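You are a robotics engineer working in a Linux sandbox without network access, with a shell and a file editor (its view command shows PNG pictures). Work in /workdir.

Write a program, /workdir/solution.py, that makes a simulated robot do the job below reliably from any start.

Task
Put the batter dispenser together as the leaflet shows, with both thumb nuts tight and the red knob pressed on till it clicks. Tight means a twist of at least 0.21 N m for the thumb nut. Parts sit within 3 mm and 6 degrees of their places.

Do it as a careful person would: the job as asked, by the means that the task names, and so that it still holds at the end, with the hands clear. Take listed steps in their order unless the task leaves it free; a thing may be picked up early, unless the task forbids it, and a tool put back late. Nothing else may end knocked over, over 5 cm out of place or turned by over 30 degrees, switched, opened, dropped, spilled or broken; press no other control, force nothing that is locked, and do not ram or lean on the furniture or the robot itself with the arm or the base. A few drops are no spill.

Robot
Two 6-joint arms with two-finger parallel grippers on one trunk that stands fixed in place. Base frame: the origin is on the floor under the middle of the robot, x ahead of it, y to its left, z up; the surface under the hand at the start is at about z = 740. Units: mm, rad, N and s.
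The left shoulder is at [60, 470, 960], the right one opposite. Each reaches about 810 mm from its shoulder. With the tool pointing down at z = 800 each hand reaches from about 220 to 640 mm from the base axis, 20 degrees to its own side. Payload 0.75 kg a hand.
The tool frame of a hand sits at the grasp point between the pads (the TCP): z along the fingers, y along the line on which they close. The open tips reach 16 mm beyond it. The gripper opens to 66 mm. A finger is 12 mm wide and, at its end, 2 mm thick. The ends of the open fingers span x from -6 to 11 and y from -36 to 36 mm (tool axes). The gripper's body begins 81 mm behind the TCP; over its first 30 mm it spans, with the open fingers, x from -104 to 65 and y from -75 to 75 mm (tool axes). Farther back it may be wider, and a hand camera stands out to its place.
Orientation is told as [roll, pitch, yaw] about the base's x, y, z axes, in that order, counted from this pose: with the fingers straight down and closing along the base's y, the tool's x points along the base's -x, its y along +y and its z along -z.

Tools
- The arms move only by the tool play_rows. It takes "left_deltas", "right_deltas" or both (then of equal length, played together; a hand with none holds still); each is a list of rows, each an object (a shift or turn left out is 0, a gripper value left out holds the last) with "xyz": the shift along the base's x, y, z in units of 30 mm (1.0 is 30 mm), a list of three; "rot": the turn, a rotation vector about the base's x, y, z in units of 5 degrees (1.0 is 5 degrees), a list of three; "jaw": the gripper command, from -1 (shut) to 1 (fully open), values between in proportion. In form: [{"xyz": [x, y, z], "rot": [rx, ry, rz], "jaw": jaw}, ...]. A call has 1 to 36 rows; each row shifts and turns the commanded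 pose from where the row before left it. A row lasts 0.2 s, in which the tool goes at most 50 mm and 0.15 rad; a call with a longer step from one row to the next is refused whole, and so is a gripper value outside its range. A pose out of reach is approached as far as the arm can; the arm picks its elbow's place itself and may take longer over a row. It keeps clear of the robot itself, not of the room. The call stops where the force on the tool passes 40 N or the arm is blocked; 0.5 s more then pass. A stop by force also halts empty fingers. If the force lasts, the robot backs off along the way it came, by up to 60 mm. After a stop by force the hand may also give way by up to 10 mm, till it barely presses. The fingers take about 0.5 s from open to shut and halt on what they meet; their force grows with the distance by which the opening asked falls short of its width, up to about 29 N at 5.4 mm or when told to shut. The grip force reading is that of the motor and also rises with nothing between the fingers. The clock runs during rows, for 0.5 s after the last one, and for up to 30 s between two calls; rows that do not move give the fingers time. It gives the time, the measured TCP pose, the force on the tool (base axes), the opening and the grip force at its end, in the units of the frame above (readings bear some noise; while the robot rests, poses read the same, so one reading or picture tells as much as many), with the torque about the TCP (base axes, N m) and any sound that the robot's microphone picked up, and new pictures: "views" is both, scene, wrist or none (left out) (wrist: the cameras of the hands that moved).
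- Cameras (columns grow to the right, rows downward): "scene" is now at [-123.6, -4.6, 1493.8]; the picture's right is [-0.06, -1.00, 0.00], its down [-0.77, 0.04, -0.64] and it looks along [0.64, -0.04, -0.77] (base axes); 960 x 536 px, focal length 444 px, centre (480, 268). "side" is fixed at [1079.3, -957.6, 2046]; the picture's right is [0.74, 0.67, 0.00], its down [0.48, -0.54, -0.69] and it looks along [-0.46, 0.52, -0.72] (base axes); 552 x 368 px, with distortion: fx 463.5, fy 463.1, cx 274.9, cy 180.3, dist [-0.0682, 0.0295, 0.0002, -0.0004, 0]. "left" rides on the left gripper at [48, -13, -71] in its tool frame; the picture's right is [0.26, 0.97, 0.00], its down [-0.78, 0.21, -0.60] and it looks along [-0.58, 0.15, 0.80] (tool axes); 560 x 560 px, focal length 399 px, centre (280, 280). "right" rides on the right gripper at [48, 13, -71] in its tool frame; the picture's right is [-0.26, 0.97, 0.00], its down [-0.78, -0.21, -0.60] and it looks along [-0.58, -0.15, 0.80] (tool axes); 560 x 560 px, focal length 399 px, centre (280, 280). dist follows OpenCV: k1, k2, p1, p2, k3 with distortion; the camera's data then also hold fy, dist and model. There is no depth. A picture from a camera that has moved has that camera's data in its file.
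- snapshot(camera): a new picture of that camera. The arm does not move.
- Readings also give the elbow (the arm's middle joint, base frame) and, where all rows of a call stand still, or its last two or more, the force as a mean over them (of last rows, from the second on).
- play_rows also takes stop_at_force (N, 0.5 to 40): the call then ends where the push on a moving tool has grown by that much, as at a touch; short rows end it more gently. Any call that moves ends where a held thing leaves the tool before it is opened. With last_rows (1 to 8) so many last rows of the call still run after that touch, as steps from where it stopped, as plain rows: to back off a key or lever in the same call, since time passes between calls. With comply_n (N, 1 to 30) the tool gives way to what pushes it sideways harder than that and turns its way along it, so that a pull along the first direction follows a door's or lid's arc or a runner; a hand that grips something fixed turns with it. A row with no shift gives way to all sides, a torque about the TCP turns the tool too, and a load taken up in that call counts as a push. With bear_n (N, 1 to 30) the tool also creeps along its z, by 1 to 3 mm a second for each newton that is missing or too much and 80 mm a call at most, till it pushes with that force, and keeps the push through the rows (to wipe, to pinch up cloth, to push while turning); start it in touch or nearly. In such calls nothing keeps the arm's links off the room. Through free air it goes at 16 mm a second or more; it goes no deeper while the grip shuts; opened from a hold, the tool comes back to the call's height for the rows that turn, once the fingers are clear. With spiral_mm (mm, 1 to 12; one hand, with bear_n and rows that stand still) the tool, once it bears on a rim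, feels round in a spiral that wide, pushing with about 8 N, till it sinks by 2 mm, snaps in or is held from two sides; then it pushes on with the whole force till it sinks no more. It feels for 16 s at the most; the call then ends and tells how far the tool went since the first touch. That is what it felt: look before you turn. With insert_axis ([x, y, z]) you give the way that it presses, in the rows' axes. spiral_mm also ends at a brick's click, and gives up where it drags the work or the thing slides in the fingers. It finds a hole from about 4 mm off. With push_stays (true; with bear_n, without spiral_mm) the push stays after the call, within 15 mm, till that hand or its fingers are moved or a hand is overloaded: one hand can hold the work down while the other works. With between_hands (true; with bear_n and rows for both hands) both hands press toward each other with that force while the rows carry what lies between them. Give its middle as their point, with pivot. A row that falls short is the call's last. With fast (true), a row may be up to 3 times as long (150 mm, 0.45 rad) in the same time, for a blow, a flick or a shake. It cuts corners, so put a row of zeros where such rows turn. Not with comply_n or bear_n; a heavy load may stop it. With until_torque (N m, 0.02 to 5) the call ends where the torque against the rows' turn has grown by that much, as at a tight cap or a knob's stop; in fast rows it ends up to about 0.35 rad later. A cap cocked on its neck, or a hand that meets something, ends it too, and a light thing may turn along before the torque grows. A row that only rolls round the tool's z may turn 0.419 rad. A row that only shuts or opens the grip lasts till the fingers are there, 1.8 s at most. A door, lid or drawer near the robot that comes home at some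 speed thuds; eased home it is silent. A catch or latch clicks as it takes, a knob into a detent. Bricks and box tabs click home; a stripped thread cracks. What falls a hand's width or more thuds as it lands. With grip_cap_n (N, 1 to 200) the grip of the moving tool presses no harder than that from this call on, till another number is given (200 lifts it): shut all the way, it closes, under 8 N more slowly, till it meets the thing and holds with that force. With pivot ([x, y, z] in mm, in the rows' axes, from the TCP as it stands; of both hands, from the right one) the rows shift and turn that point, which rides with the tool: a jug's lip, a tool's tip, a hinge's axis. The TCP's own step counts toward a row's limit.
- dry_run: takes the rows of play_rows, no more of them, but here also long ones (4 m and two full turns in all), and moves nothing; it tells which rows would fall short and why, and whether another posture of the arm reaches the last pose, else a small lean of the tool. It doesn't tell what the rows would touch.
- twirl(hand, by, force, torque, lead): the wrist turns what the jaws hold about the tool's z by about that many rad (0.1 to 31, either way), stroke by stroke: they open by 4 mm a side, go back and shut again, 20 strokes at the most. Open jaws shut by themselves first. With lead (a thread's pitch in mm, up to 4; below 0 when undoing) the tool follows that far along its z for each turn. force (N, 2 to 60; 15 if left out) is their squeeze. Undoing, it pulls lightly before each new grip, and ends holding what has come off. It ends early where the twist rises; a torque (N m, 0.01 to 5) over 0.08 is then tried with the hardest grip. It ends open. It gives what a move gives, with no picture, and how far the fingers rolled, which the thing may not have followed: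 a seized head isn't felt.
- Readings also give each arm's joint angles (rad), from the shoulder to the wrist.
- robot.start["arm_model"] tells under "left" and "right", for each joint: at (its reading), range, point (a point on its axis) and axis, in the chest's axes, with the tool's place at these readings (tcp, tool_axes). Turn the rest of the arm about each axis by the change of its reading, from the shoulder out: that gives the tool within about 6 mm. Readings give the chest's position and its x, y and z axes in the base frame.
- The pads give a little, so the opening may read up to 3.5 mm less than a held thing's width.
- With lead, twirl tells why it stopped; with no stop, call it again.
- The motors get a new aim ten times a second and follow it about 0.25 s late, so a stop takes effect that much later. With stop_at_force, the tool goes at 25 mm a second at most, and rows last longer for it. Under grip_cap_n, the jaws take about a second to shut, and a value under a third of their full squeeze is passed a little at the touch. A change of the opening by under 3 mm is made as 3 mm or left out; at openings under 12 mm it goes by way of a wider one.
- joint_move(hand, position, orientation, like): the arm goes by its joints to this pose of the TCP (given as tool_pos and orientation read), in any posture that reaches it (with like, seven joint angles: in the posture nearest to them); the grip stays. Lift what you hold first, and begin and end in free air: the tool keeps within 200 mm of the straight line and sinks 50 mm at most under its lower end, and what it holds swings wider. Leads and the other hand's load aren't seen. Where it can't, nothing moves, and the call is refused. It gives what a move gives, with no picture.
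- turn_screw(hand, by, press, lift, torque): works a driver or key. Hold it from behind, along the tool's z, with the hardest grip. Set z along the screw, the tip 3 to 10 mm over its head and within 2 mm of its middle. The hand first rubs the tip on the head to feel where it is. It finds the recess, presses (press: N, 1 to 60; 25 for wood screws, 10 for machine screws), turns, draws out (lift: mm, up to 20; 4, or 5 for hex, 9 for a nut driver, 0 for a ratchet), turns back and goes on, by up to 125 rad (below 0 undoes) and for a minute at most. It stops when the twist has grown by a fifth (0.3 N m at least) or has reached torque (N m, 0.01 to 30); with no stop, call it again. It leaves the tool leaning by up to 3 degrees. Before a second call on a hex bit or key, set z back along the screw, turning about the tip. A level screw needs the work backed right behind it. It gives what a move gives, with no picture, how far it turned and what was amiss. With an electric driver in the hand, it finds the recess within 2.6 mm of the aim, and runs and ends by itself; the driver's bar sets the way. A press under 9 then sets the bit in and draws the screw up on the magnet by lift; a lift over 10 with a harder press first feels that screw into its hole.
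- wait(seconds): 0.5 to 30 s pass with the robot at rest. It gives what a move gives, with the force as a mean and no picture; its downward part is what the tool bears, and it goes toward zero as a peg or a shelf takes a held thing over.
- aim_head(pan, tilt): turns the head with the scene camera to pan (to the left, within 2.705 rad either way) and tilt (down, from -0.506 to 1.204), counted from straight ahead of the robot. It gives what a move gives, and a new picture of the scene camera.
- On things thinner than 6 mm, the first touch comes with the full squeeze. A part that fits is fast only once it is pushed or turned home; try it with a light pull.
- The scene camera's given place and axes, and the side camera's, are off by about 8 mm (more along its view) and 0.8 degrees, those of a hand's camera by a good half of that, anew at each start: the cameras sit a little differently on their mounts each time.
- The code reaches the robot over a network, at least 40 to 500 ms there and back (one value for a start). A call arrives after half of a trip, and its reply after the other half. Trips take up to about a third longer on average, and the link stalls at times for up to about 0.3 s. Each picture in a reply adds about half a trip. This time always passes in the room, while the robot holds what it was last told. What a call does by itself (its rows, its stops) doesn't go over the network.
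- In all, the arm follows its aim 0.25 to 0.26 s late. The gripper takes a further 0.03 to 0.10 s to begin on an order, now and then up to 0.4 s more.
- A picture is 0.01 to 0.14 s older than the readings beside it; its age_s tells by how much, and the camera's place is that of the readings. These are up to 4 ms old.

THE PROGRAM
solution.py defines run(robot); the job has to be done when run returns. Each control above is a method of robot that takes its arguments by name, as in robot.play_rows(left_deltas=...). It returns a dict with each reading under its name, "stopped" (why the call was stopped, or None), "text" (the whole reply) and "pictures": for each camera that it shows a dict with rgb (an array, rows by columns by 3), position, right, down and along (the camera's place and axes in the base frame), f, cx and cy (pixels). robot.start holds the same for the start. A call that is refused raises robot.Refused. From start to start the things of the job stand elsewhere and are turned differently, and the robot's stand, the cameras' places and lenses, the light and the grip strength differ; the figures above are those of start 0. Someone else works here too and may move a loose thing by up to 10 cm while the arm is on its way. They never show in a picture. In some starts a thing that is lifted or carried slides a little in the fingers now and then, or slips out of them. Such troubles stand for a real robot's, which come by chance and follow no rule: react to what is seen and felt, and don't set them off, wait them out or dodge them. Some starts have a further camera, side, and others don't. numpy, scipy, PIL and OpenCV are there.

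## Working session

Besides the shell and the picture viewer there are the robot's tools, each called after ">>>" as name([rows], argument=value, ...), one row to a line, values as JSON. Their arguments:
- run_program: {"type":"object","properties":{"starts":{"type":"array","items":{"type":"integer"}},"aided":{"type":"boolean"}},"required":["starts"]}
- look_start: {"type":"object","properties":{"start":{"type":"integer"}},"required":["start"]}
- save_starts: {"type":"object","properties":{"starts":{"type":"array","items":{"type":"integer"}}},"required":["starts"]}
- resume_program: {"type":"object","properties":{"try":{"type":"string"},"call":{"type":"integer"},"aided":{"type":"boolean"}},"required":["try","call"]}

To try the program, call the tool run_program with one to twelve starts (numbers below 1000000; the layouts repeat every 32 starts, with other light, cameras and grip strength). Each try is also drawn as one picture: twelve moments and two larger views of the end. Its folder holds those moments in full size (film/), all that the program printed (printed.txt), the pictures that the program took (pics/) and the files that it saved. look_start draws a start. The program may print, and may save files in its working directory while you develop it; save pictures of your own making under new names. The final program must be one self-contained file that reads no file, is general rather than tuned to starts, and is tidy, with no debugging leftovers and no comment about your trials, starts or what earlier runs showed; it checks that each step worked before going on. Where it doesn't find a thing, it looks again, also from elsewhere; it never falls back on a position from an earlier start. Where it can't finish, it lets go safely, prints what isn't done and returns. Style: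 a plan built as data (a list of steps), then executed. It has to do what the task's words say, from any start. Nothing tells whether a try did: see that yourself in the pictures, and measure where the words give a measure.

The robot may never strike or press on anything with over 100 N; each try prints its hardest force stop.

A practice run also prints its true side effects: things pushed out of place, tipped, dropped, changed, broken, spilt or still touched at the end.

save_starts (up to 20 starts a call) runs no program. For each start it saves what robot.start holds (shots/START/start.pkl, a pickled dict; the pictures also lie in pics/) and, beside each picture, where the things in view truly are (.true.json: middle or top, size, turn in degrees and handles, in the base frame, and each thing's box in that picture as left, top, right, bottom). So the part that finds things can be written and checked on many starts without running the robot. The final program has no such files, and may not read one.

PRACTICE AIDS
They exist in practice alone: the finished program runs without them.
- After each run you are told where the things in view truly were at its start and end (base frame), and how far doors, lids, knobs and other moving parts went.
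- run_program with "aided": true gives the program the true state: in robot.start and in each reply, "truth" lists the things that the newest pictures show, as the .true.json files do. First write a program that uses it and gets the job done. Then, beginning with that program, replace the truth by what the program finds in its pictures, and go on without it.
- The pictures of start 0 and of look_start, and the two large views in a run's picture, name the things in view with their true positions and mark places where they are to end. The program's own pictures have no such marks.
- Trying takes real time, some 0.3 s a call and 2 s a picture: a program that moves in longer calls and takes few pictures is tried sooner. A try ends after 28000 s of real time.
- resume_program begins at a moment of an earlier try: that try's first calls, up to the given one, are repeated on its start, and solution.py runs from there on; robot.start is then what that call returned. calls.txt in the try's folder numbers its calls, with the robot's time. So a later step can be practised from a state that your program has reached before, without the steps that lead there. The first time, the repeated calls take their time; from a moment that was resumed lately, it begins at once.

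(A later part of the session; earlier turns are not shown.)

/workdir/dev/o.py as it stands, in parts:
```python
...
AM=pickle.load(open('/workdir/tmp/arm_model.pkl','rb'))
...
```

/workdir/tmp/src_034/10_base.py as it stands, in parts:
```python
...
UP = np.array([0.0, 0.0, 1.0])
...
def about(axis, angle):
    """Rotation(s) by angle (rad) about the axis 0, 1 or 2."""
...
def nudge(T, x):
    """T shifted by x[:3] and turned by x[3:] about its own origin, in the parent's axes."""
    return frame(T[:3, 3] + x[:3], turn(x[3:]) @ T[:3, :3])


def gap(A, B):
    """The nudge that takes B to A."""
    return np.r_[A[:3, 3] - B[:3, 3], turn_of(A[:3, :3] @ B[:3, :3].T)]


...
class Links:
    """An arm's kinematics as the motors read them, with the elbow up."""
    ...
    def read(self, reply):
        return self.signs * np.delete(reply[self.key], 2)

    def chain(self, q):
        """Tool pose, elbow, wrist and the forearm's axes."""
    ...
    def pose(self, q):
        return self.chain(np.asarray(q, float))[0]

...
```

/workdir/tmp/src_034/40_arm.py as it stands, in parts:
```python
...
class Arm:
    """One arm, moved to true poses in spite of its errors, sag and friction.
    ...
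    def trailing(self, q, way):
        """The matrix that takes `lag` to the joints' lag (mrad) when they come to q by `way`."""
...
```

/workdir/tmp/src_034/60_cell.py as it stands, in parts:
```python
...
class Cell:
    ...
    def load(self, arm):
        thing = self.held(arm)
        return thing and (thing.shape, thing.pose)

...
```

```bash
cd /workdir && python3 - <<'E'
import pickle,numpy as np
np.set_printoptions(suppress=True,precision=1,linewidth=220)
for run in ['034_start78','034_start37']:
    O,PL=pickle.load(open(f'tmp/replay_{run}.pkl','rb')); print(run)
    last=-99
    for i,j,n,path,pr,ok,lag in PL:
        if not ok or (n=='left' and j>last+60):
            print(j,n[0],'' if ok else 'STOP',lag[:6],lag[6:12],lag[12:18],lag[18:]); last=j
E
```

```text
034_start78
2 l  [-0.4  0.2 -5.6 -8.3  5.8 -0.5] [ 3.  12.6  6.7  2.   2.4  3. ] [-20.   -5.    0.   -5.6  -3.  -13. ] [ 0.1  0.9  1.2  0.9  1.9 -0.1]
128 l  [ -1.4   1.6  -6.7 -12.9  12.8  -0.5] [ 2.5 12.5  5.8  2.1  2.5  3.1] [-19.4  -6.8  -1.7  -6.5  -2.5 -10.9] [ 0.9  0.4 -4.4  1.7 -1.6  4.6]
189 l  [ -0.9   1.4  -6.3 -12.6  12.2  -0.6] [ 2.6 13.8  4.5  2.5  2.9  3.1] [-21.   -5.6   0.2  -7.   -0.7 -10.4] [ 0.9  2.2 -1.2 -0.8 -3.6  2.1]
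253 l  [ -1.    2.7  -5.7 -12.3  11.7  -0.6] [ 2.7 15.6  4.5  2.4  2.5  2.5] [-23.6  -4.2   1.4  -6.4  -0.5 -10.2] [-0.1  1.2 -8.2 -0.7 -0.5  1.6]
314 l  [  0.2   2.9  -5.7 -11.7  11.4  -1. ] [ 2.7 15.7  4.7  2.3  2.7  2.5] [-25.6  -4.5  -0.2  -6.2  -1.3 -10.1] [ 1.   5.9 -2.6 -1.4 -2.2  1.7]
375 l  [  1.1   0.6  -5.3 -12.2  11.6  -0.8] [ 2.8 15.8  5.1  2.2  2.7  2.5] [-26.1  -3.7  -1.8  -7.   -1.1 -10.3] [ 1.4 -4.7  8.7  0.1 -9.   0.6]
382 r STOP [-0.9 -0.4 -7.8 12.8 12.2 -0. ] [ 3.5 16.5  4.   2.3  2.2  1.9] [-24.1  -5.6  -1.3  -5.5  -1.3  -7.3] [ 3.8  3.5  2.9  1.8 -7.1 -1.1]
443 l  [  1.1   1.3  -8.3 -12.7  12.3  -0.7] [ 3.  16.   5.1  2.4  2.7  2.6] [-25.6  -5.5  -3.8  -6.5  -0.8  -9.9] [-0.   2.9 -4.9 -2.6  3.4  0.3]
504 l  [  0.7   0.9  -8.2 -12.7  12.4  -0.6] [ 2.9 16.2  4.9  2.3  2.6  2.3] [-25.6  -6.2  -3.8  -6.2  -0.2  -9.9] [ 0.3  5.1 -6.7  1.2  2.  -0.6]
566 l  [  1.1   1.2 -10.2 -12.8  12.6  -0.6] [ 2.8 16.2  4.8  2.2  2.6  2.3] [-25.   -7.   -2.9  -6.5  -0.8 -10. ] [ 0.8  1.4 -7.9 -0.9  5.2  0.9]
574 l STOP [  0.9   0.8  -9.9 -12.7  12.6  -0.6] [ 2.8 16.2  4.8  2.2  2.6  2.3] [-25.1  -7.   -3.   -6.5  -0.8 -10. ] [-0.3  6.3 -9.6 -3.7  9.5 -4. ]
575 r STOP [-1.  -6.2 -3.5 19.9 13.5 -0.2] [ 3.5 16.6  4.   2.2  2.2  1.8] [-24.6  -4.5  -1.9  -5.3  -1.6  -7.8] [-0.2  2.3  6.1  0.3 -7.8 -1.9]
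576 r STOP [-1.  -6.2 -3.5 19.9 13.5 -0.2] [ 3.5 16.6  4.   2.2  2.2  1.8] [-24.6  -4.5  -1.9  -5.3  -1.6  -7.8] [-0.2  2.3  6.1  0.3 -7.8 -1.9]
577 r STOP [-1.  -6.2 -3.5 19.9 13.5 -0.2] [ 3.5 16.6  4.   2.2  2.2  1.8] [-24.6  -4.5  -1.9  -5.3  -1.6  -7.8] [-0.2  2.3  6.1  0.3 -7.8 -1.9]
578 l STOP [  0.9   0.8  -9.9 -12.7  12.6  -0.6] [ 2.8 16.2  4.8  2.2  2.6  2.3] [-25.1  -7.   -3.   -6.5  -0.8 -10. ] [-0.3  6.3 -9.6 -3.7  9.5 -4. ]
645 l  [  7.9   8.   -3.8  -6.7  10.7 -20.4] [ 2.6 15.9  4.8  2.2  2.6  2.3] [-26.2  -7.6  -3.8  -6.7  -0.8  -9.8] [-0.8 -6.5  6.9 -3.5 -4.  -6.1]
711 l  [  7.2   7.1  -2.4  -6.1  10.8 -20.4] [ 2.6 15.8  4.8  2.3  2.6  2.3] [-25.8  -7.2  -4.6  -6.8  -0.4  -9.7] [ 3.6 -1.2  3.8 -6.2  2.1  6.4]
775 l  [  7.5   8.5  -2.1  -5.9   9.7 -20.3] [ 2.6 15.6  4.9  2.1  2.6  2.2] [-25.9  -5.6  -5.   -6.7  -0.9  -9. ] [ 2.2  3.4 -0.1  0.4 -4.3 -8.7]
836 l  [  5.6  10.1  -6.6  -6.   10.2 -20.3] [ 2.6 15.6  4.8  2.1  2.6  2.3] [-25.8  -5.1  -4.7  -7.4  -0.7  -9. ] [  0.7  18.5 -46.6  -3.9  28.6   3. ]
898 l  [ -3.4  20.4   4.7  -5.9  10.3 -20.2] [ 2.5 15.5  4.7  2.   2.5  2.3] [-25.7  -5.   -4.2  -7.2  -0.4  -9.1] [  -2.8  100.1 -162.5   -8.8   58.3   18.2]
933 l STOP [ -8.1  26.1   0.5  -5.8  10.3 -20.3] [ 2.6 15.7  4.7  2.   2.5  2.2] [-26.   -4.8  -4.1  -7.1  -0.4  -9.2] [  -5.9  148.8 -263.   -14.9  106.3   48.3]
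946 l STOP [-1.9 27.5  6.   0.3  6.2 -9.8] [ 2.6 15.8  4.7  2.   2.4  2.3] [-26.2  -4.7  -4.1  -7.   -0.4  -8.9] [ -16.3  116.4 -185.9   11.3   55.2  117. ]
957 l STOP [ 20.1  20.   -1.7 -10.5  20.7   0.5] [ 2.6 15.7  4.6  2.   2.4  2.3] [-26.2  -4.7  -4.1  -7.1  -0.2  -9. ] [-30.5  42.  -94.4  28.   41.2 121.1]
963 l STOP [ 21.    4.6   4.5 -23.1  21.9   9.2] [ 2.6 15.7  4.6  2.   2.4  2.3] [-26.1  -4.7  -4.2  -7.1  -0.1  -9. ] [ -9.5  19.7 -43.8  28.6   7.8 132.8]
970 l STOP [ 21.6   3.4  -0.7 -17.3  24.    5.9] [ 2.6 15.7  4.5  2.   2.3  2.3] [-26.2  -4.7  -4.1  -7.1   0.1  -9. ] [ -9.2   7.3 -43.1  27.4  15.6 137.9]
1003 l STOP [ -8.4 -17.2  40.8  36.5 -14.6   3.5] [ 2.6 15.8  4.2  2.   2.2  2.5] [-26.2  -5.8  -3.7  -5.8   0.6  -7.8] [ 64.6  81.7 -64.7 -17.7 -28.9 174.9]
1016 l STOP [-10.3 -17.   44.9  43.1 -10.6  -2.5] [ 2.6 15.8  4.1  2.   2.2  2.4] [-26.2  -5.9  -3.7  -5.8   0.6  -7.8] [ 67.3  86.9 -73.5 -18.5 -26.7 177.6]
1022 l STOP [-10.7 -16.4  49.3  50.9  -7.8  -6.2] [ 2.6 15.8  4.1  2.   2.2  2.5] [-26.2  -5.9  -3.7  -5.8   0.6  -7.8] [ 67.3  86.9 -76.3 -18.7 -27.3 177.5]
1027 l STOP [-10.6 -16.6  51.2  57.4  -7.6 -10.2] [ 2.6 15.8  4.1  2.   2.2  2.5] [-26.2  -5.9  -3.7  -5.8   0.6  -7.8] [ 67.1  85.7 -76.1 -18.7 -27.6 177.3]
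1032 l STOP [-11.5 -16.6  54.9  65.8  -2.5  -9.8] [ 2.6 15.8  4.1  2.   2.2  2.5] [-26.2  -6.   -3.7  -5.8   0.6  -7.9] [ 67.3  88.4 -80.5 -18.9 -27.6 178.2]
1059 l STOP [-34.8   2.1 147.7  77.    0.1 -27. ] [ 2.6 15.7  4.8  2.1  2.4  2.5] [-25.1  -6.   -2.1  -4.2  -1.3  -8. ] [  67.3  348.  -281.1   -1.4  -67.5  160.1]
1065 l STOP [-33.9   2.5 151.3  81.3   7.8 -24.3] [ 2.6 15.7  4.8  2.1  2.5  2.5] [-25.1  -6.   -2.2  -4.2  -1.2  -8. ] [  67.9  343.3 -281.1   -1.9  -66.5  161.6]
1070 l STOP [-32.4   0.8 155.1  84.8  10.6 -30.3] [ 2.6 15.7  4.9  2.1  2.4  2.5] [-25.   -6.   -2.1  -4.2  -1.2  -7.9] [  68.2  343.1 -281.2   -2.1  -67.7  161.1]
1081 l STOP [-27.5  -0.3 162.4  91.7  18.7 -29.5] [ 2.6 15.7  4.9  2.1  2.5  2.5] [-24.9  -6.1  -2.   -4.2  -1.3  -7.9] [  64.7  340.5 -276.9   -2.1  -73.7  158.5]
1088 l STOP [-30.   -0.8 168.7  95.4  20.4 -30.7] [ 2.6 15.6  4.9  2.1  2.4  2.5] [-24.8  -6.2  -2.   -4.2  -1.6  -7.9] [  67.9  364.7 -320.6   -5.1  -62.6  169.8]
1149 l  [-59.1 -43.5 267.8 122.2 -34.2  -0.4] [ 3.1 14.3  6.3  2.5  2.3  3.1] [-20.2   8.2  18.7 -31.8 -20.4 -19. ] [  170.3   942.5 -1099.4    -2.2    92.2   370.2]
034_start37
2 l  [ 0.2 -1.8 -7.5 -9.8  2.6 -3. ] [ 3.  12.5  6.6  2.   2.5  3. ] [-20.   -4.6   0.   -6.5  -3.  -13. ] [-0.8  4.9  1.9  3.2  3.4 -2.5]
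77 l  [ -1.9  -1.1  -9.6 -16.9  11.7  -1. ] [ 2.4 12.8  4.1  1.8  2.5  2.3] [-19.1  -5.2  -3.1  -6.7  -0.2 -10. ] [-0.8  1.4 -6.1 -1.4 -2.8  7. ]
146 l  [ -1.3  -2.3  -9.7 -17.9  13.5  -0.7] [ 2.1 14.9  4.3  0.5  3.2  0.9] [-19.7  -3.2  -5.   -4.4  -1.3 -10.4] [ 0.1 -1.  -6.3  0.6 -3.6 -0.3]
208 l  [ -2.4  -2.2 -10.8 -17.6  13.2  -1.1] [ 2.1 15.5  4.8  0.8  3.3  0.7] [-20.2  -4.   -6.   -3.8  -1.5  -9.7] [  2.   -9.3 -15.1   3.9   2.5  12.5]
269 l  [  1.3  -0.3 -11.9 -17.4  13.4  -1.2] [ 2.1 15.5  5.   1.   3.1  0.9] [-19.9  -3.8  -7.1  -3.8  -1.9 -10.6] [-7.5 -2.8 -3.6 -0.3  1.  -8.3]
333 l  [ -0.3  -1.1 -12.5 -16.9  12.9  -1.5] [ 1.9 15.4  5.   1.2  3.2  1.1] [-20.3  -3.7  -7.4  -3.9  -2.   -9.9] [ 0.3 -2.1 -7.2 -1.8  1.6  1.9]
401 l  [ -2.   -0.4 -11.  -16.9  13.   -1.8] [ 1.9 16.1  4.3  1.7  2.9  1.8] [-21.3  -3.8  -6.7  -4.6  -1.4  -9.7] [  1.6   9.1 -14.3  -0.    6.5   4.8]
463 l  [ -1.    0.2 -10.2 -17.   13.   -1.8] [ 2.1 16.3  3.8  1.8  2.5  2.1] [-21.9  -3.3  -6.   -3.2  -1.6  -9.3] [ -1.5  13.7 -27.4  -0.6   7.2   6.3]
483 l STOP [ -4.5   6.6  -9.4 -16.9  13.1  -1.9] [ 2.2 16.4  4.1  1.7  2.6  2.1] [-22.2  -2.9  -5.9  -3.2  -1.5  -9.4] [ -3.1  50.  -93.6  -3.9  33.6  20.4]
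539 l STOP [ -4.2  18.9   7.3 -13.3  12.5  -5.1] [ 2.4 16.2  4.1  1.7  2.4  2. ] [-21.6  -3.2  -5.6  -2.9  -1.4  -9.5] [ -12.3  110.3 -160.4   -1.5   36.7    9.5]
550 l STOP [-5.9 22.1 12.1 -9.3 16.  -9.3] [ 2.4 16.1  4.2  1.7  2.5  2. ] [-21.4  -3.3  -5.7  -2.9  -1.4  -9.4] [ -10.6  130.4 -204.5   -4.6   44.8   20.2]
609 l STOP [11.  -1.1  1.9 11.6  6.9 -8.6] [ 2.5 16.   3.9  1.7  2.2  1.9] [-20.8  -3.5  -5.7  -2.8  -0.7  -9.4] [ -5.1  -0.7 -16.5  -0.3   9.6  -7.9]
619 l STOP [11.2 -0.6  2.3 12.9  5.3 -4.4] [ 2.5 15.9  3.9  1.7  2.1  1.9] [-20.8  -3.5  -5.7  -2.8  -0.7  -9.4] [ -7.7  -5.9 -17.5   2.1   8.2  -2.8]
626 l STOP [ 7.1  0.8  4.5 23.8  6.9 -3.9] [ 2.5 16.   4.   1.7  2.1  1.9] [-20.9  -3.4  -5.7  -2.8  -0.7  -9.4] [ -7.3   4.1 -42.5  -0.4  18.    3.7]
632 l STOP [ 1.3  0.8  6.2 28.5  6.3 -4.4] [ 2.5 15.9  3.8  1.7  2.   1.9] [-20.9  -3.6  -5.9  -2.7  -0.7  -9.4] [ -3.   20.2 -77.3  -3.6  32.4  15.4]
644 l STOP [-1.3  2.3 10.4 39.9  6.2  0.9] [ 2.5 15.8  3.7  1.7  2.   1.9] [-20.7  -3.8  -5.9  -2.6  -0.9  -9.4] [ -1.8  33.5 -95.8  -6.   34.9  17.3]
759 l  [ 1.5 -6.6 22.2 56.5 -0.9  1.5] [ 2.5 15.7  3.6  1.7  1.9  1.9] [-21.1  -3.7  -6.1  -3.1  -1.4 -10. ] [  4.4   6.2 -25.4 -12.3   3.8  -4.3]
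812 r STOP [-12.8 -21.9  -6.1   7.1  13.    2. ] [ 1.9 15.   4.8  1.1  1.8  2.3] [-23.2  -3.8  -2.5  -4.3   0.6  -9.4] [  20.6  110.9 -208.8   -4.3   90.2   30.1]
819 r STOP [-15.6 -22.3  -2.7  14.1  12.1  22.8] [ 1.9 15.1  4.8  1.1  1.7  2.3] [-23.3  -3.7  -2.4  -4.2   0.5  -9.4] [  16.6  125.  -241.3   -3.7  103.5   34.1]
824 r STOP [-15.1 -22.6  -1.3  17.3  11.2  30.4] [ 1.9 15.1  4.8  1.1  1.7  2.3] [-23.3  -3.7  -2.5  -4.2   0.5  -9.4] [  16.1  124.6 -243.6   -3.7  105.    34.7]
831 r STOP [-14.8 -22.5   3.1  21.2   7.7  48.3] [ 1.9 15.1  4.8  1.1  1.6  2.3] [-23.4  -3.7  -2.4  -4.2   0.4  -9.4] [  17.   130.4 -253.1   -3.2  106.5   38. ]
894 l  [ 2.4 -3.3 28.6 57.5 -7.8  2.3] [ 2.6 15.5  3.9  1.7  2.   1.8] [-20.   -2.7  -5.9  -5.4  -1.5  -8.8] [ -1.1  12.2 -15.1  -3.2  -6.   -4.6]
```

```bash
cd /workdir && cat > tmp/k1.py <<'E'
exec(open('/workdir/dev/o.py').read())
np.set_printoptions(precision=1)
run=sys.argv[1]; h=sys.argv[2]; lo,hi=int(sys.argv[3]),int(sys.argv[4])
L=load(run); K=Links({'arm_model':AM,**L[0]},h); arm=Arm.__new__(Arm); arm.links=K
def jac(q):
    T,elbow,wrist,fore=K.chain(q); level=about(2,q[0])[:,1]
    axes=np.array([UP,level,level,fore[:,2],(fore@about(2,q[3]))[:,1],T[:3,2]])
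    lev=T[:3,3]-np.array([K.shoulder,K.shoulder,elbow,wrist,wrist,wrist])
    return np.vstack([np.cross(axes,lev).T/1000,axes.T])
cmd=K.pose(K.read(L[0])); D=[]
for i,r in enumerate(L):
    rows=r['kw'].get(h+'_deltas')
    if not rows: continue
    for w in rows: cmd=nudge(cmd,np.r_[np.array(w.get('xyz',[0,0,0]))*30,np.array(w.get('rot',[0,0,0]))*5])
    q=K.read(r); st=bool(r['stopped']) or 'out of reach' in r['text']
    if st: cmd=K.pose(q)
    tau=jac(q).T@np.r_[r[h+'_force'],r[h+'_wrist_torque']]
    D.append((i,q,tau,gap(cmd,K.pose(q)),st,len(rows),[round(w['jaw']*33+33) for w in rows if 'jaw' in w],'until_torque' in r['kw']))
first=next((k for k,d in enumerate(D) if d[4] or d[7]),len(D))
# model: J^-1 gap = -c*tau + sag + offset
A=[];b=[]
def row(q,tau):
    H=arm.trailing(q,np.zeros(6)); return np.c_[H[:,:6],np.diag(tau),H[:,12:18]]
for i,q,tau,g,*_ in D[:first]:
    A.append(row(q,tau)); b.append(np.linalg.solve(jac(q),np.r_[g[:3],np.radians(g[3:])*1000]))
A=np.vstack(A); b=np.concatenate(b); x=np.linalg.lstsq(A,b,rcond=None)[0]
print('fit',x[:6],x[6:12],x[12:],'rms',(A@x-b).reshape(-1,6).std(0),first)
for i,q,tau,g,st,n,jaw,ut in D:
    if lo<=i<=hi:
        pred=jac(q)@(row(q,tau)@x)
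        print(i,n,jaw,'T' if ut else ' ','STOP' if st else '','real-book',pred[:3]-g[:3],np.degrees(pred[3:]/1000)-g[3:],'tau',tau)
E
python3 tmp/k1.py 034_start37 left 440 560
```

```text
fit [ -0.9  -1.5 -11.5 -17.   13.3   3. ] [ -0.2  -1.5  -0.2  -2.8  -1.1 -28.2] [-15.8  -7.8  -2.8  -8.3  -7.6  -9.6] rms [2.3 5.4 5.5 3.5 3.9 4.5] 141
440 8 []    real-book [-2.  -1.2  1.4] [-0.  -0.1  0.1] tau [-0.1 -1.6 -2.4  0.3 -1.5 -0. ]
441 6 []    real-book [0.8 0.5 5.2] [-0.3 -0.5  0.1] tau [ 0.7  1.4  2.9 -0.5  2.2 -0. ]
442 5 []    real-book [0.6 0.4 4.5] [-0.2 -0.2 -0.1] tau [ 1.3  1.7  2.3 -0.   1.5 -0. ]
443 3 [0]    real-book [1.1 0.9 3.4] [-0.1 -0.3  0.2] tau [-0.  -0.4 -0.2 -0.   0.1  0. ]
444 28 [] T  real-book [0.6 1.2 2. ] [-0.2  0.2  0.3] tau [ 1.2 -1.6 -2.  -0.  -1.3 -0.1]
445 3 [44]    real-book [-0.1  1.8  0.4] [-0.1  0.1 -0. ] tau [ 1.2 -0.7 -2.4 -0.1 -1.9 -0. ]
446 28 []    real-book [0.1 0.2 2.6] [-0.2 -0.2 -0.1] tau [ 0.9  1.5  2.9 -0.2  2.1  0. ]
447 4 []    real-book [-0.5  0.8  2.6] [-0.1 -0.1  0.1] tau [ 0.7  1.2  2.6 -0.2  2.  -0. ]
448 3 [0]    real-book [-1.2  0.3  1.8] [ 0.  -0.   0.1] tau [-0.3 -1.3 -1.6  0.1 -0.9  0. ]
449 28 [] T  real-book [-1.   0.2  3.2] [-0.2  0.1  0.4] tau [-0.2 -0.   0.5  0.1  0.6 -0.1]
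450 3 [44]    real-book [-0.5  0.3  2.3] [-0.1 -0.3 -0.1] tau [ 1.1 -0.7 -1.2 -0.1 -0.7 -0. ]
451 28 []    real-book [-0.5  1.2  1.6] [ 0.  -0.   0.1] tau [ 0.1 -0.4 -0.7  0.2 -0.4  0. ]
452 4 []    real-book [ 0.6 -0.1  7.4] [-0.4 -0.5 -0. ] tau [ 1.2  1.6  3.7 -0.3  2.9  0. ]
453 5 []    real-book [-0.2  0.8 -2.2] [ 0.2  0.  -0.1] tau [-0.3  0.6 -0.5 -0.2 -0.8 -0.1]
454 6 []    real-book [-0.   0.9 -4.3] [0.5 0.2 0.2] tau [-1.6 -1.1 -3.1  0.1 -2.6  0. ]
455 3 [0]    real-book [ 0.3 -0.1 -3. ] [ 0.2  0.1 -0. ] tau [ 0.7 -0.1  0.7  0.1  0.6  0. ]
456 28 [] T  real-book [0.2 0.8 1.4] [-0.1  0.1  0.3] tau [-0.5  0.7  1.3 -0.   1.  -0.1]
457 3 [44]    real-book [ 0.3 -0.1  3.2] [-0.1 -0.3  0.2] tau [ 0.1  1.3  1.8  0.3  1.1 -0.1]
458 28 []    real-book [ 0.7 -0.7  3.1] [-0.3 -0.3 -0.1] tau [ 1.2  2.   3.1 -0.2  2.1  0. ]
459 4 []    real-book [ 0.9  0.1 -1.2] [ 0.1 -0.2  0.2] tau [-0.   1.5  1.2 -0.4  0.3 -0. ]
460 3 [0]    real-book [ 0.2  0.8 -3. ] [0.3 0.1 0.3] tau [ 0.2 -0.1 -0.   0.1 -0.2  0. ]
461 28 [] T  real-book [1.2 1.6 1.2] [-0.2 -0.   0. ] tau [-0.3  0.6  1.4  0.1  0.9 -0.1]
462 3 [44]    real-book [0.7 1.2 0.3] [-0.1  0.1  0.1] tau [ 0.5 -0.2 -0.9 -0.1 -0.7  0. ]
463 28 []    real-book [-0.3  0.6  2.1] [-0.2 -0.1 -0.1] tau [ 0.9  1.2  2.  -0.   1.4  0. ]
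464 4 []    real-book [-0.3  1.1 -0.6] [0.2 0.1 0.2] tau [-1.  -1.1 -2.2  0.1 -1.7  0. ]
465 3 [0]    real-book [-0.   1.6 -1. ] [0.2 0.  0.3] tau [-0.6 -0.5 -1.8  0.  -1.5 -0. ]
466 28 [] T  real-book [ 0.3  1.  -0.9] [0.1 0.4 0.4] tau [ 0.3  0.5 -0.1  0.  -0.2 -0.1]
467 3 [44]    real-book [ 0.4  0.9 -0.1] [-0.   0.1  0.2] tau [-0.   1.3  0.5  0.2  0.   0. ]
468 28 []    real-book [-0.1  2.  -0.1] [-0.1  0.1  0.1] tau [ 0.1 -0.3 -0.7  0.1 -0.4  0. ]
469 4 []    real-book [-1.1  0.4  3.9] [-0.1 -0.2 -0.2] tau [ 0.1  0.6  1.  -0.1  0.8 -0. ]
470 5 []    real-book [-1.5 -0.1  0.2] [0.1 0.2 0. ] tau [-1.1 -1.2 -1.8 -0.1 -1.2 -0. ]
471 5 []    real-book [-1.3 -0.5 -3.5] [0.3 0.1 0. ] tau [-1.   0.  -1.2 -0.2 -1.3  0. ]
472 3 [0]    real-book [-1.4 -0.1 -3.7] [0.4 0.2 0.1] tau [-1.6 -1.4 -3.7  0.1 -3.   0. ]
473 28 [] T  real-book [-2.2  0.2 -1.1] [ 0.2  0.5 -0. ] tau [ 0.4 -0.4 -1.6 -0.3 -1.2 -0.1]
474 3 [44]    real-book [-1.2  0.3 -1.2] [ 0.1  0.2 -0.1] tau [ 0.6 -0.1 -1.3 -0.  -1.1  0. ]
475 28 []    real-book [0.3 1.  1.2] [ 0.  -0.  -0.1] tau [-0.1 -0.4 -0.7  0.  -0.4 -0. ]
476 4 []    real-book [-0.2  0.4  2.9] [-0.  -0.2 -0.1] tau [ 1.4  1.5  3.  -0.3  2.3 -0. ]
477 3 [0]    real-book [0.5 1.6 1.7] [ 0.1 -0.1  0.1] tau [-0.1 -0.3 -0.5 -0.  -0.2  0. ]
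478 28 [] T  real-book [-0.  -0.5  2.2] [-0.2  0.1  0.4] tau [-0.9  1.7  2.5  0.   1.5 -0.1]
479 3 [44]    real-book [ 0.1 -0.6  0.3] [-0.2 -0.2 -0.1] tau [ 0.4 -0.3 -1.3 -0.1 -1.   0. ]
480 28 []    real-book [-0.5  1.3 -0.9] [0.1 0.1 0.1] tau [-0.5 -1.6 -2.4  0.3 -1.5  0. ]
481 4 []    real-book [-0.6  1.7 -1.9] [0.2 0.2 0.2] tau [-1.3 -1.8 -2.8  0.1 -1.9 -0. ]
482 3 [0]    real-book [-1.   0.2  1.5] [-0.3 -0.3  0.1] tau [ 2.   0.   2.9  0.3  2.9 -0. ]
483 28 [] T STOP real-book [ 1.4 -4.2  4.4] [-0.5 -0.4  0.1] tau [ 1.9 -0.4  2.4  0.2  2.2 -0.1]
484 3 [44]    real-book [ 2.6 -4.6  6.6] [-0.5 -0.7 -0. ] tau [ 1.3  1.7  3.2 -0.3  2.  -0.1]
485 9 []    real-book [ 1.7 -4.8  2.7] [ 0.2 -0.2  0.1] tau [-0.5 -0.2 -0.5 -0.1 -0.4  0. ]
486 5 []    real-book [ 1.2 -5.9 -0.5] [ 0.4 -0.   0. ] tau [-0.5  1.2  0.8 -0.3  0.1  0. ]
487 5 []    real-book [ 0.9 -6.4  2.1] [ 0.2 -0.3 -0.1] tau [ 1.1  2.1  2.5 -0.3  1.4 -0. ]
488 3 [0]    real-book [ 0.7 -5.8  0.2] [ 0.5 -0.2 -0.1] tau [ 0.2 -0.2  0.4  0.1  0.4  0. ]
489 24 [] T  real-book [ 0.6 -5.3 -0.7] [ 0.6 -0.1  0.3] tau [-0.   0.5 -0.  -0.  -0.1 -0. ]
490 3 [44]    real-book [ 0.7 -5.9 -0.3] [ 0.5 -0.1  0.1] tau [-0.6  0.8 -0.1 -0.1 -0.2  0. ]
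491 12 []    real-book [ 1.9 -3.9  2.6] [ 0.1 -0.4 -0. ] tau [ 0.8  1.6  2.2 -0.3  1.3 -0. ]
492 5 []    real-book [ 2.  -4.1  1.5] [ 0.3 -0.3 -0.1] tau [-0.4 -1.2 -2.4  0.3 -1.7 -0. ]
493 3 [0]    real-book [ 1.9 -4.4  1.7] [ 0.1 -0.3 -0.1] tau [-0.2 -0.3 -0.   0.1  0.   0. ]
494 28 [] T  real-book [ 0.9 -4.3  3.3] [-0.3  0.2  0.5] tau [-0.6  2.6  3.3  0.5  1.7 -0.1]
495 3 [44]    real-book [ 0.2 -3.9  0.5] [-0.1  0.3  0. ] tau [ 1.1  0.1 -0.6  0.2 -0.6  0. ]
496 28 []    real-book [ 0.9 -3.3  1. ] [ 0.2 -0.2 -0.1] tau [ 0.  -0.4 -0.7  0.  -0.4 -0. ]
497 4 []    real-book [ 1.5 -5.3  7.2] [-0.3 -0.7  0.2] tau [ 1.3  2.   3.9 -0.3  2.9  0. ]
498 5 []    real-book [ 0.7 -5.5  1.5] [ 0.2 -0.4  0.2] tau [ 0.   0.1  0.2 -0.1  0.  -0. ]
499 5 []    real-book [-0.6 -5.7  1.7] [ 0.4 -0.5 -0.1] tau [ 0.4  1.8  2.1 -0.5  1.1 -0. ]
500 3 [0]    real-book [-1.1 -5.3  1.1] [ 0.5 -0.2  0.1] tau [-0.3 -0.  -0.4 -0.  -0.4 -0. ]
501 28 [] T  real-book [ 1.7 -2.5  1.5] [-0.2  0.3  0.9] tau [-0.4  1.   1.9  0.2  1.4 -0.2]
502 3 [44]    real-book [ 1.5 -3.1  2.9] [-0.4 -0.   0.4] tau [0.  1.4 1.3 0.5 0.6 0.1]
503 28 []    real-book [ 1.7 -4.3  2.4] [ 0.4 -0.3 -0. ] tau [ 0.3  0.2 -0.6  0.  -0.8 -0. ]
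504 5 []    real-book [ 1.2 -6.5  3.3] [ 0.1 -0.6  0. ] tau [ 0.4  1.9  2.5 -0.5  1.4 -0. ]
505 5 []    real-book [ 0.8 -5.8  2.3] [ 0.3 -0.3  0. ] tau [ 0.8  1.5  1.7 -0.2  0.8 -0. ]
506 5 []    real-book [ 0.5 -4.8 -0.6] [ 0.5 -0.2  0.2] tau [-0.   1.5  0.3 -0.2 -0.5 -0. ]
507 3 [0]    real-book [ 0.5 -4.9 -0.5] [ 0.6 -0.2  0.2] tau [-0.5 -0.  -1.2  0.1 -1.1  0. ]
508 28 [] T  real-book [ 5.2 -0.3  3. ] [-0.1 -0.3  0.5] tau [-1.   4.   5.7  0.9  3.3 -0.1]
509 3 [44]    real-book [ 1.6 -4.8  1. ] [-0.4  0.1  0. ] tau [ 0.6 -0.  -1.   0.1 -0.8  0. ]
510 28 []    real-book [ 1.3 -5.2  4. ] [ 0.2 -0.5  0.1] tau [ 1.4  1.7  2.7 -0.   1.8  0. ]
511 9 []    real-book [ 0.4 -4.3 -0.2] [0.8 0.  0. ] tau [ 0.7  2.2  1.8 -0.3  0.6 -0. ]
519 7 [44]    real-book [ 0.3 -4.5  0.8] [ 0.4 -0.2  0.1] tau [-0.1 -0.  -0.7 -0.  -0.8 -0. ]
520 9 []    real-book [-0.4 -4.8  4.2] [ 0.2 -0.4  0.2] tau [-0.1  0.1 -0.2 -0.  -0.2  0. ]
521 3 [0]    real-book [-0.1 -4.9  3.9] [ 0.1 -0.4  0.2] tau [ 0.1 -0.1  0.4  0.1  0.5  0. ]
522 28 [] T  real-book [-0.8 -6.5  6.2] [-0.4  0.2  0.4] tau [-1.7  2.   4.3  0.   3.3 -0.2]
523 3 [44]    real-book [-0.5 -5.9  4.4] [-0.4  0.  -0.1] tau [ 0.2 -0.2 -0.4  0.  -0.2  0. ]
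524 28 []    real-book [-0.3 -3.9 -1.7] [ 0.7 -0.1  0.1] tau [-1.2 -0.9 -2.8  0.3 -2.3  0. ]
525 5 []    real-book [ 0.6 -4.2  3.7] [ 0.4 -0.6  0.1] tau [ 0.9  2.3  2.8 -0.4  1.6 -0.1]
526 6 []    real-book [ 0.6 -5.2  7. ] [-0.1 -0.7 -0.1] tau [ 1.5  1.2  2.9 -0.2  2.2 -0. ]
527 5 []    real-book [ 0.8 -5.5  8.5] [-0.1 -0.7 -0.1] tau [ 1.3  1.3  3.4 -0.2  2.7 -0. ]
528 3 [0]    real-book [ 1.  -4.8  4.4] [ 0.3 -0.6 -0.2] tau [-0.5 -2.4 -1.8  0.4 -0.4  0. ]
529 28 [] T  real-book [-0.7 -6.   6.8] [-0.7  0.1  0.5] tau [-1.2  2.   3.3  0.2  2.3 -0.1]
530 3 [44]    real-book [-0.5 -5.8  6.3] [-0.6 -0.2 -0. ] tau [-0.6  1.1  1.6  0.   1.1 -0.1]
531 28 []    real-book [ 0.6 -5.7  2.6] [ 0.4 -0.2 -0.2] tau [-0.1 -0.3  0.  -0.1  0.4 -0. ]
532 5 []    real-book [ 0.2 -4.8 -1.7] [0.6 0.  0.2] tau [-1.3 -1.3 -3.5  0.2 -2.8  0. ]
533 3 [0]    real-book [ 0.3 -4.  -2.2] [ 0.9 -0.   0.2] tau [-2.3 -1.9 -4.3  0.  -3.3  0. ]
534 28 [] T  real-book [-1.1 -6.9  3.5] [-0.7  0.2  0.2] tau [-1.3  1.3  2.7 -0.   2.3 -0.1]
535 3 [44]    real-book [-0.  -6.8  4.5] [-0.6 -0.1  0.2] tau [-1.1  1.1  2.3  0.1  1.8 -0. ]
536 28 []    real-book [-0.3 -4.7  4.5] [ 0.  -0.4  0.2] tau [ 0.3  0.3  1.  -0.2  0.9 -0. ]
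537 5 []    real-book [-0.2 -5.2  3.5] [ 0.3 -0.2 -0.1] tau [ 0.3  0.6  0.2  0.  -0.  -0. ]
538 3 [0]    real-book [ 0.3 -5.4  3.9] [ 0.3 -0.4 -0.1] tau [ 0.9  0.6  2.  -0.1  1.6  0. ]
539 28 [] T STOP real-book [ 1.7 -4.1  5.2] [-0.6 -0.5  0.1] tau [ 1.2 -0.   2.8 -0.1  2.5 -0.1]
540 3 [44]    real-book [ 3.  -4.2  9.6] [-0.5 -0.9  0. ] tau [ 1.7  1.4  3.5 -0.2  2.6 -0.1]
541 9 []    real-book [ 2.4 -4.9  5.1] [ 0.2 -0.7 -0.2] tau [ 1.3  1.1  2.1 -0.   1.5 -0. ]
542 5 []    real-book [ 0.5 -4.1 -1.1] [ 0.7 -0.4  0.1] tau [-0.8 -0.7 -2.5  0.2 -2.1 -0. ]
543 5 []    real-book [ 1.7 -6.2  4. ] [ 0.2 -0.6 -0.2] tau [ 0.2  1.7  2.3 -0.5  1.4 -0. ]
544 3 [0]    real-book [ 1.7 -5.4  1.1] [ 0.4 -0.4  0. ] tau [-0.1  0.1  0.3 -0.1  0.2  0. ]
545 24 [] T  real-book [ 0.  -1.9 -7.6] [1.  0.5 0.6] tau [-0.6 -0.3 -1.9 -0.2 -1.4 -0.1]
546 3 [44]    real-book [ 0.1 -3.6 -3.8] [0.6 0.  0.3] tau [-0.2  1.8  0.6 -0.1 -0.2  0. ]
547 12 []    real-book [ 0.6 -2.8 -0.4] [ 0.7 -0.2  0.4] tau [-1.  -1.1 -2.7  0.1 -2.1 -0. ]
548 5 []    real-book [ 0.8 -3.  -0.9] [ 0.6 -0.3  0.3] tau [-0.5  0.1 -0.9  0.  -0.9 -0. ]
549 3 [0]    real-book [ 1.  -3.8  0.4] [ 0.3 -0.5  0.2] tau [ 1.5 -0.   1.7  0.2  1.7 -0. ]
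550 28 [] T STOP real-book [ 1.7 -4.2  5.7] [-0.7 -0.5  0.2] tau [ 0.9  0.4  3.2 -0.1  2.6  0. ]
551 3 [44]    real-book [ 2.4 -4.5  7. ] [-0.4 -0.5 -0.1] tau [ 0.9  1.3  2.6 -0.3  1.8 -0.1]
552 9 []    real-book [ 3.  -4.6  3. ] [ 0.1 -0.4  0.4] tau [-0.8 -1.3 -2.6  0.2 -1.9 -0. ]
553 5 []    real-book [ 2.6 -3.2 -2.6] [ 0.6 -0.3  0.4] tau [-1.5 -1.6 -4.5  0.3 -3.7 -0. ]
554 3 [0]    real-book [ 1.8 -3.9 -1.7] [ 0.3 -0.   0.5] tau [-0.8 -0.7 -2.2  0.  -1.8 -0. ]
555 25 [] T  real-book [ 1.1 -1.4 -7.2] [0.3 0.9 1.3] tau [-0.3  1.3  0.5 -0.3 -0.1 -0.1]
556 3 [44]    real-book [ 2.9 -3.5 -1.2] [0.2 0.1 0.2] tau [ 0.3  2.3  2.  -0.3  0.7 -0.1]
557 12 []    real-book [ 1.2 -3.1  0.6] [ 0.4 -0.1  0.3] tau [-1.2 -1.7 -3.1  0.1 -2.2 -0.1]
558 5 []    real-book [ 1.5 -4.2  3.5] [ 0.1 -0.3  0.1] tau [ 0.6 -0.2 -0.2  0.1 -0.  -0. ]
559 3 [0]    real-book [ 1.9 -3.9  2.6] [ 0.1 -0.3  0.2] tau [-0.7 -1.3 -2.1  0.1 -1.3 -0. ]
560 28 [] T  real-book [-0.4 -6.9  6.7] [-0.5  0.3  0.3] tau [-2.   3.   4.1  0.1  2.5 -0.1]
```

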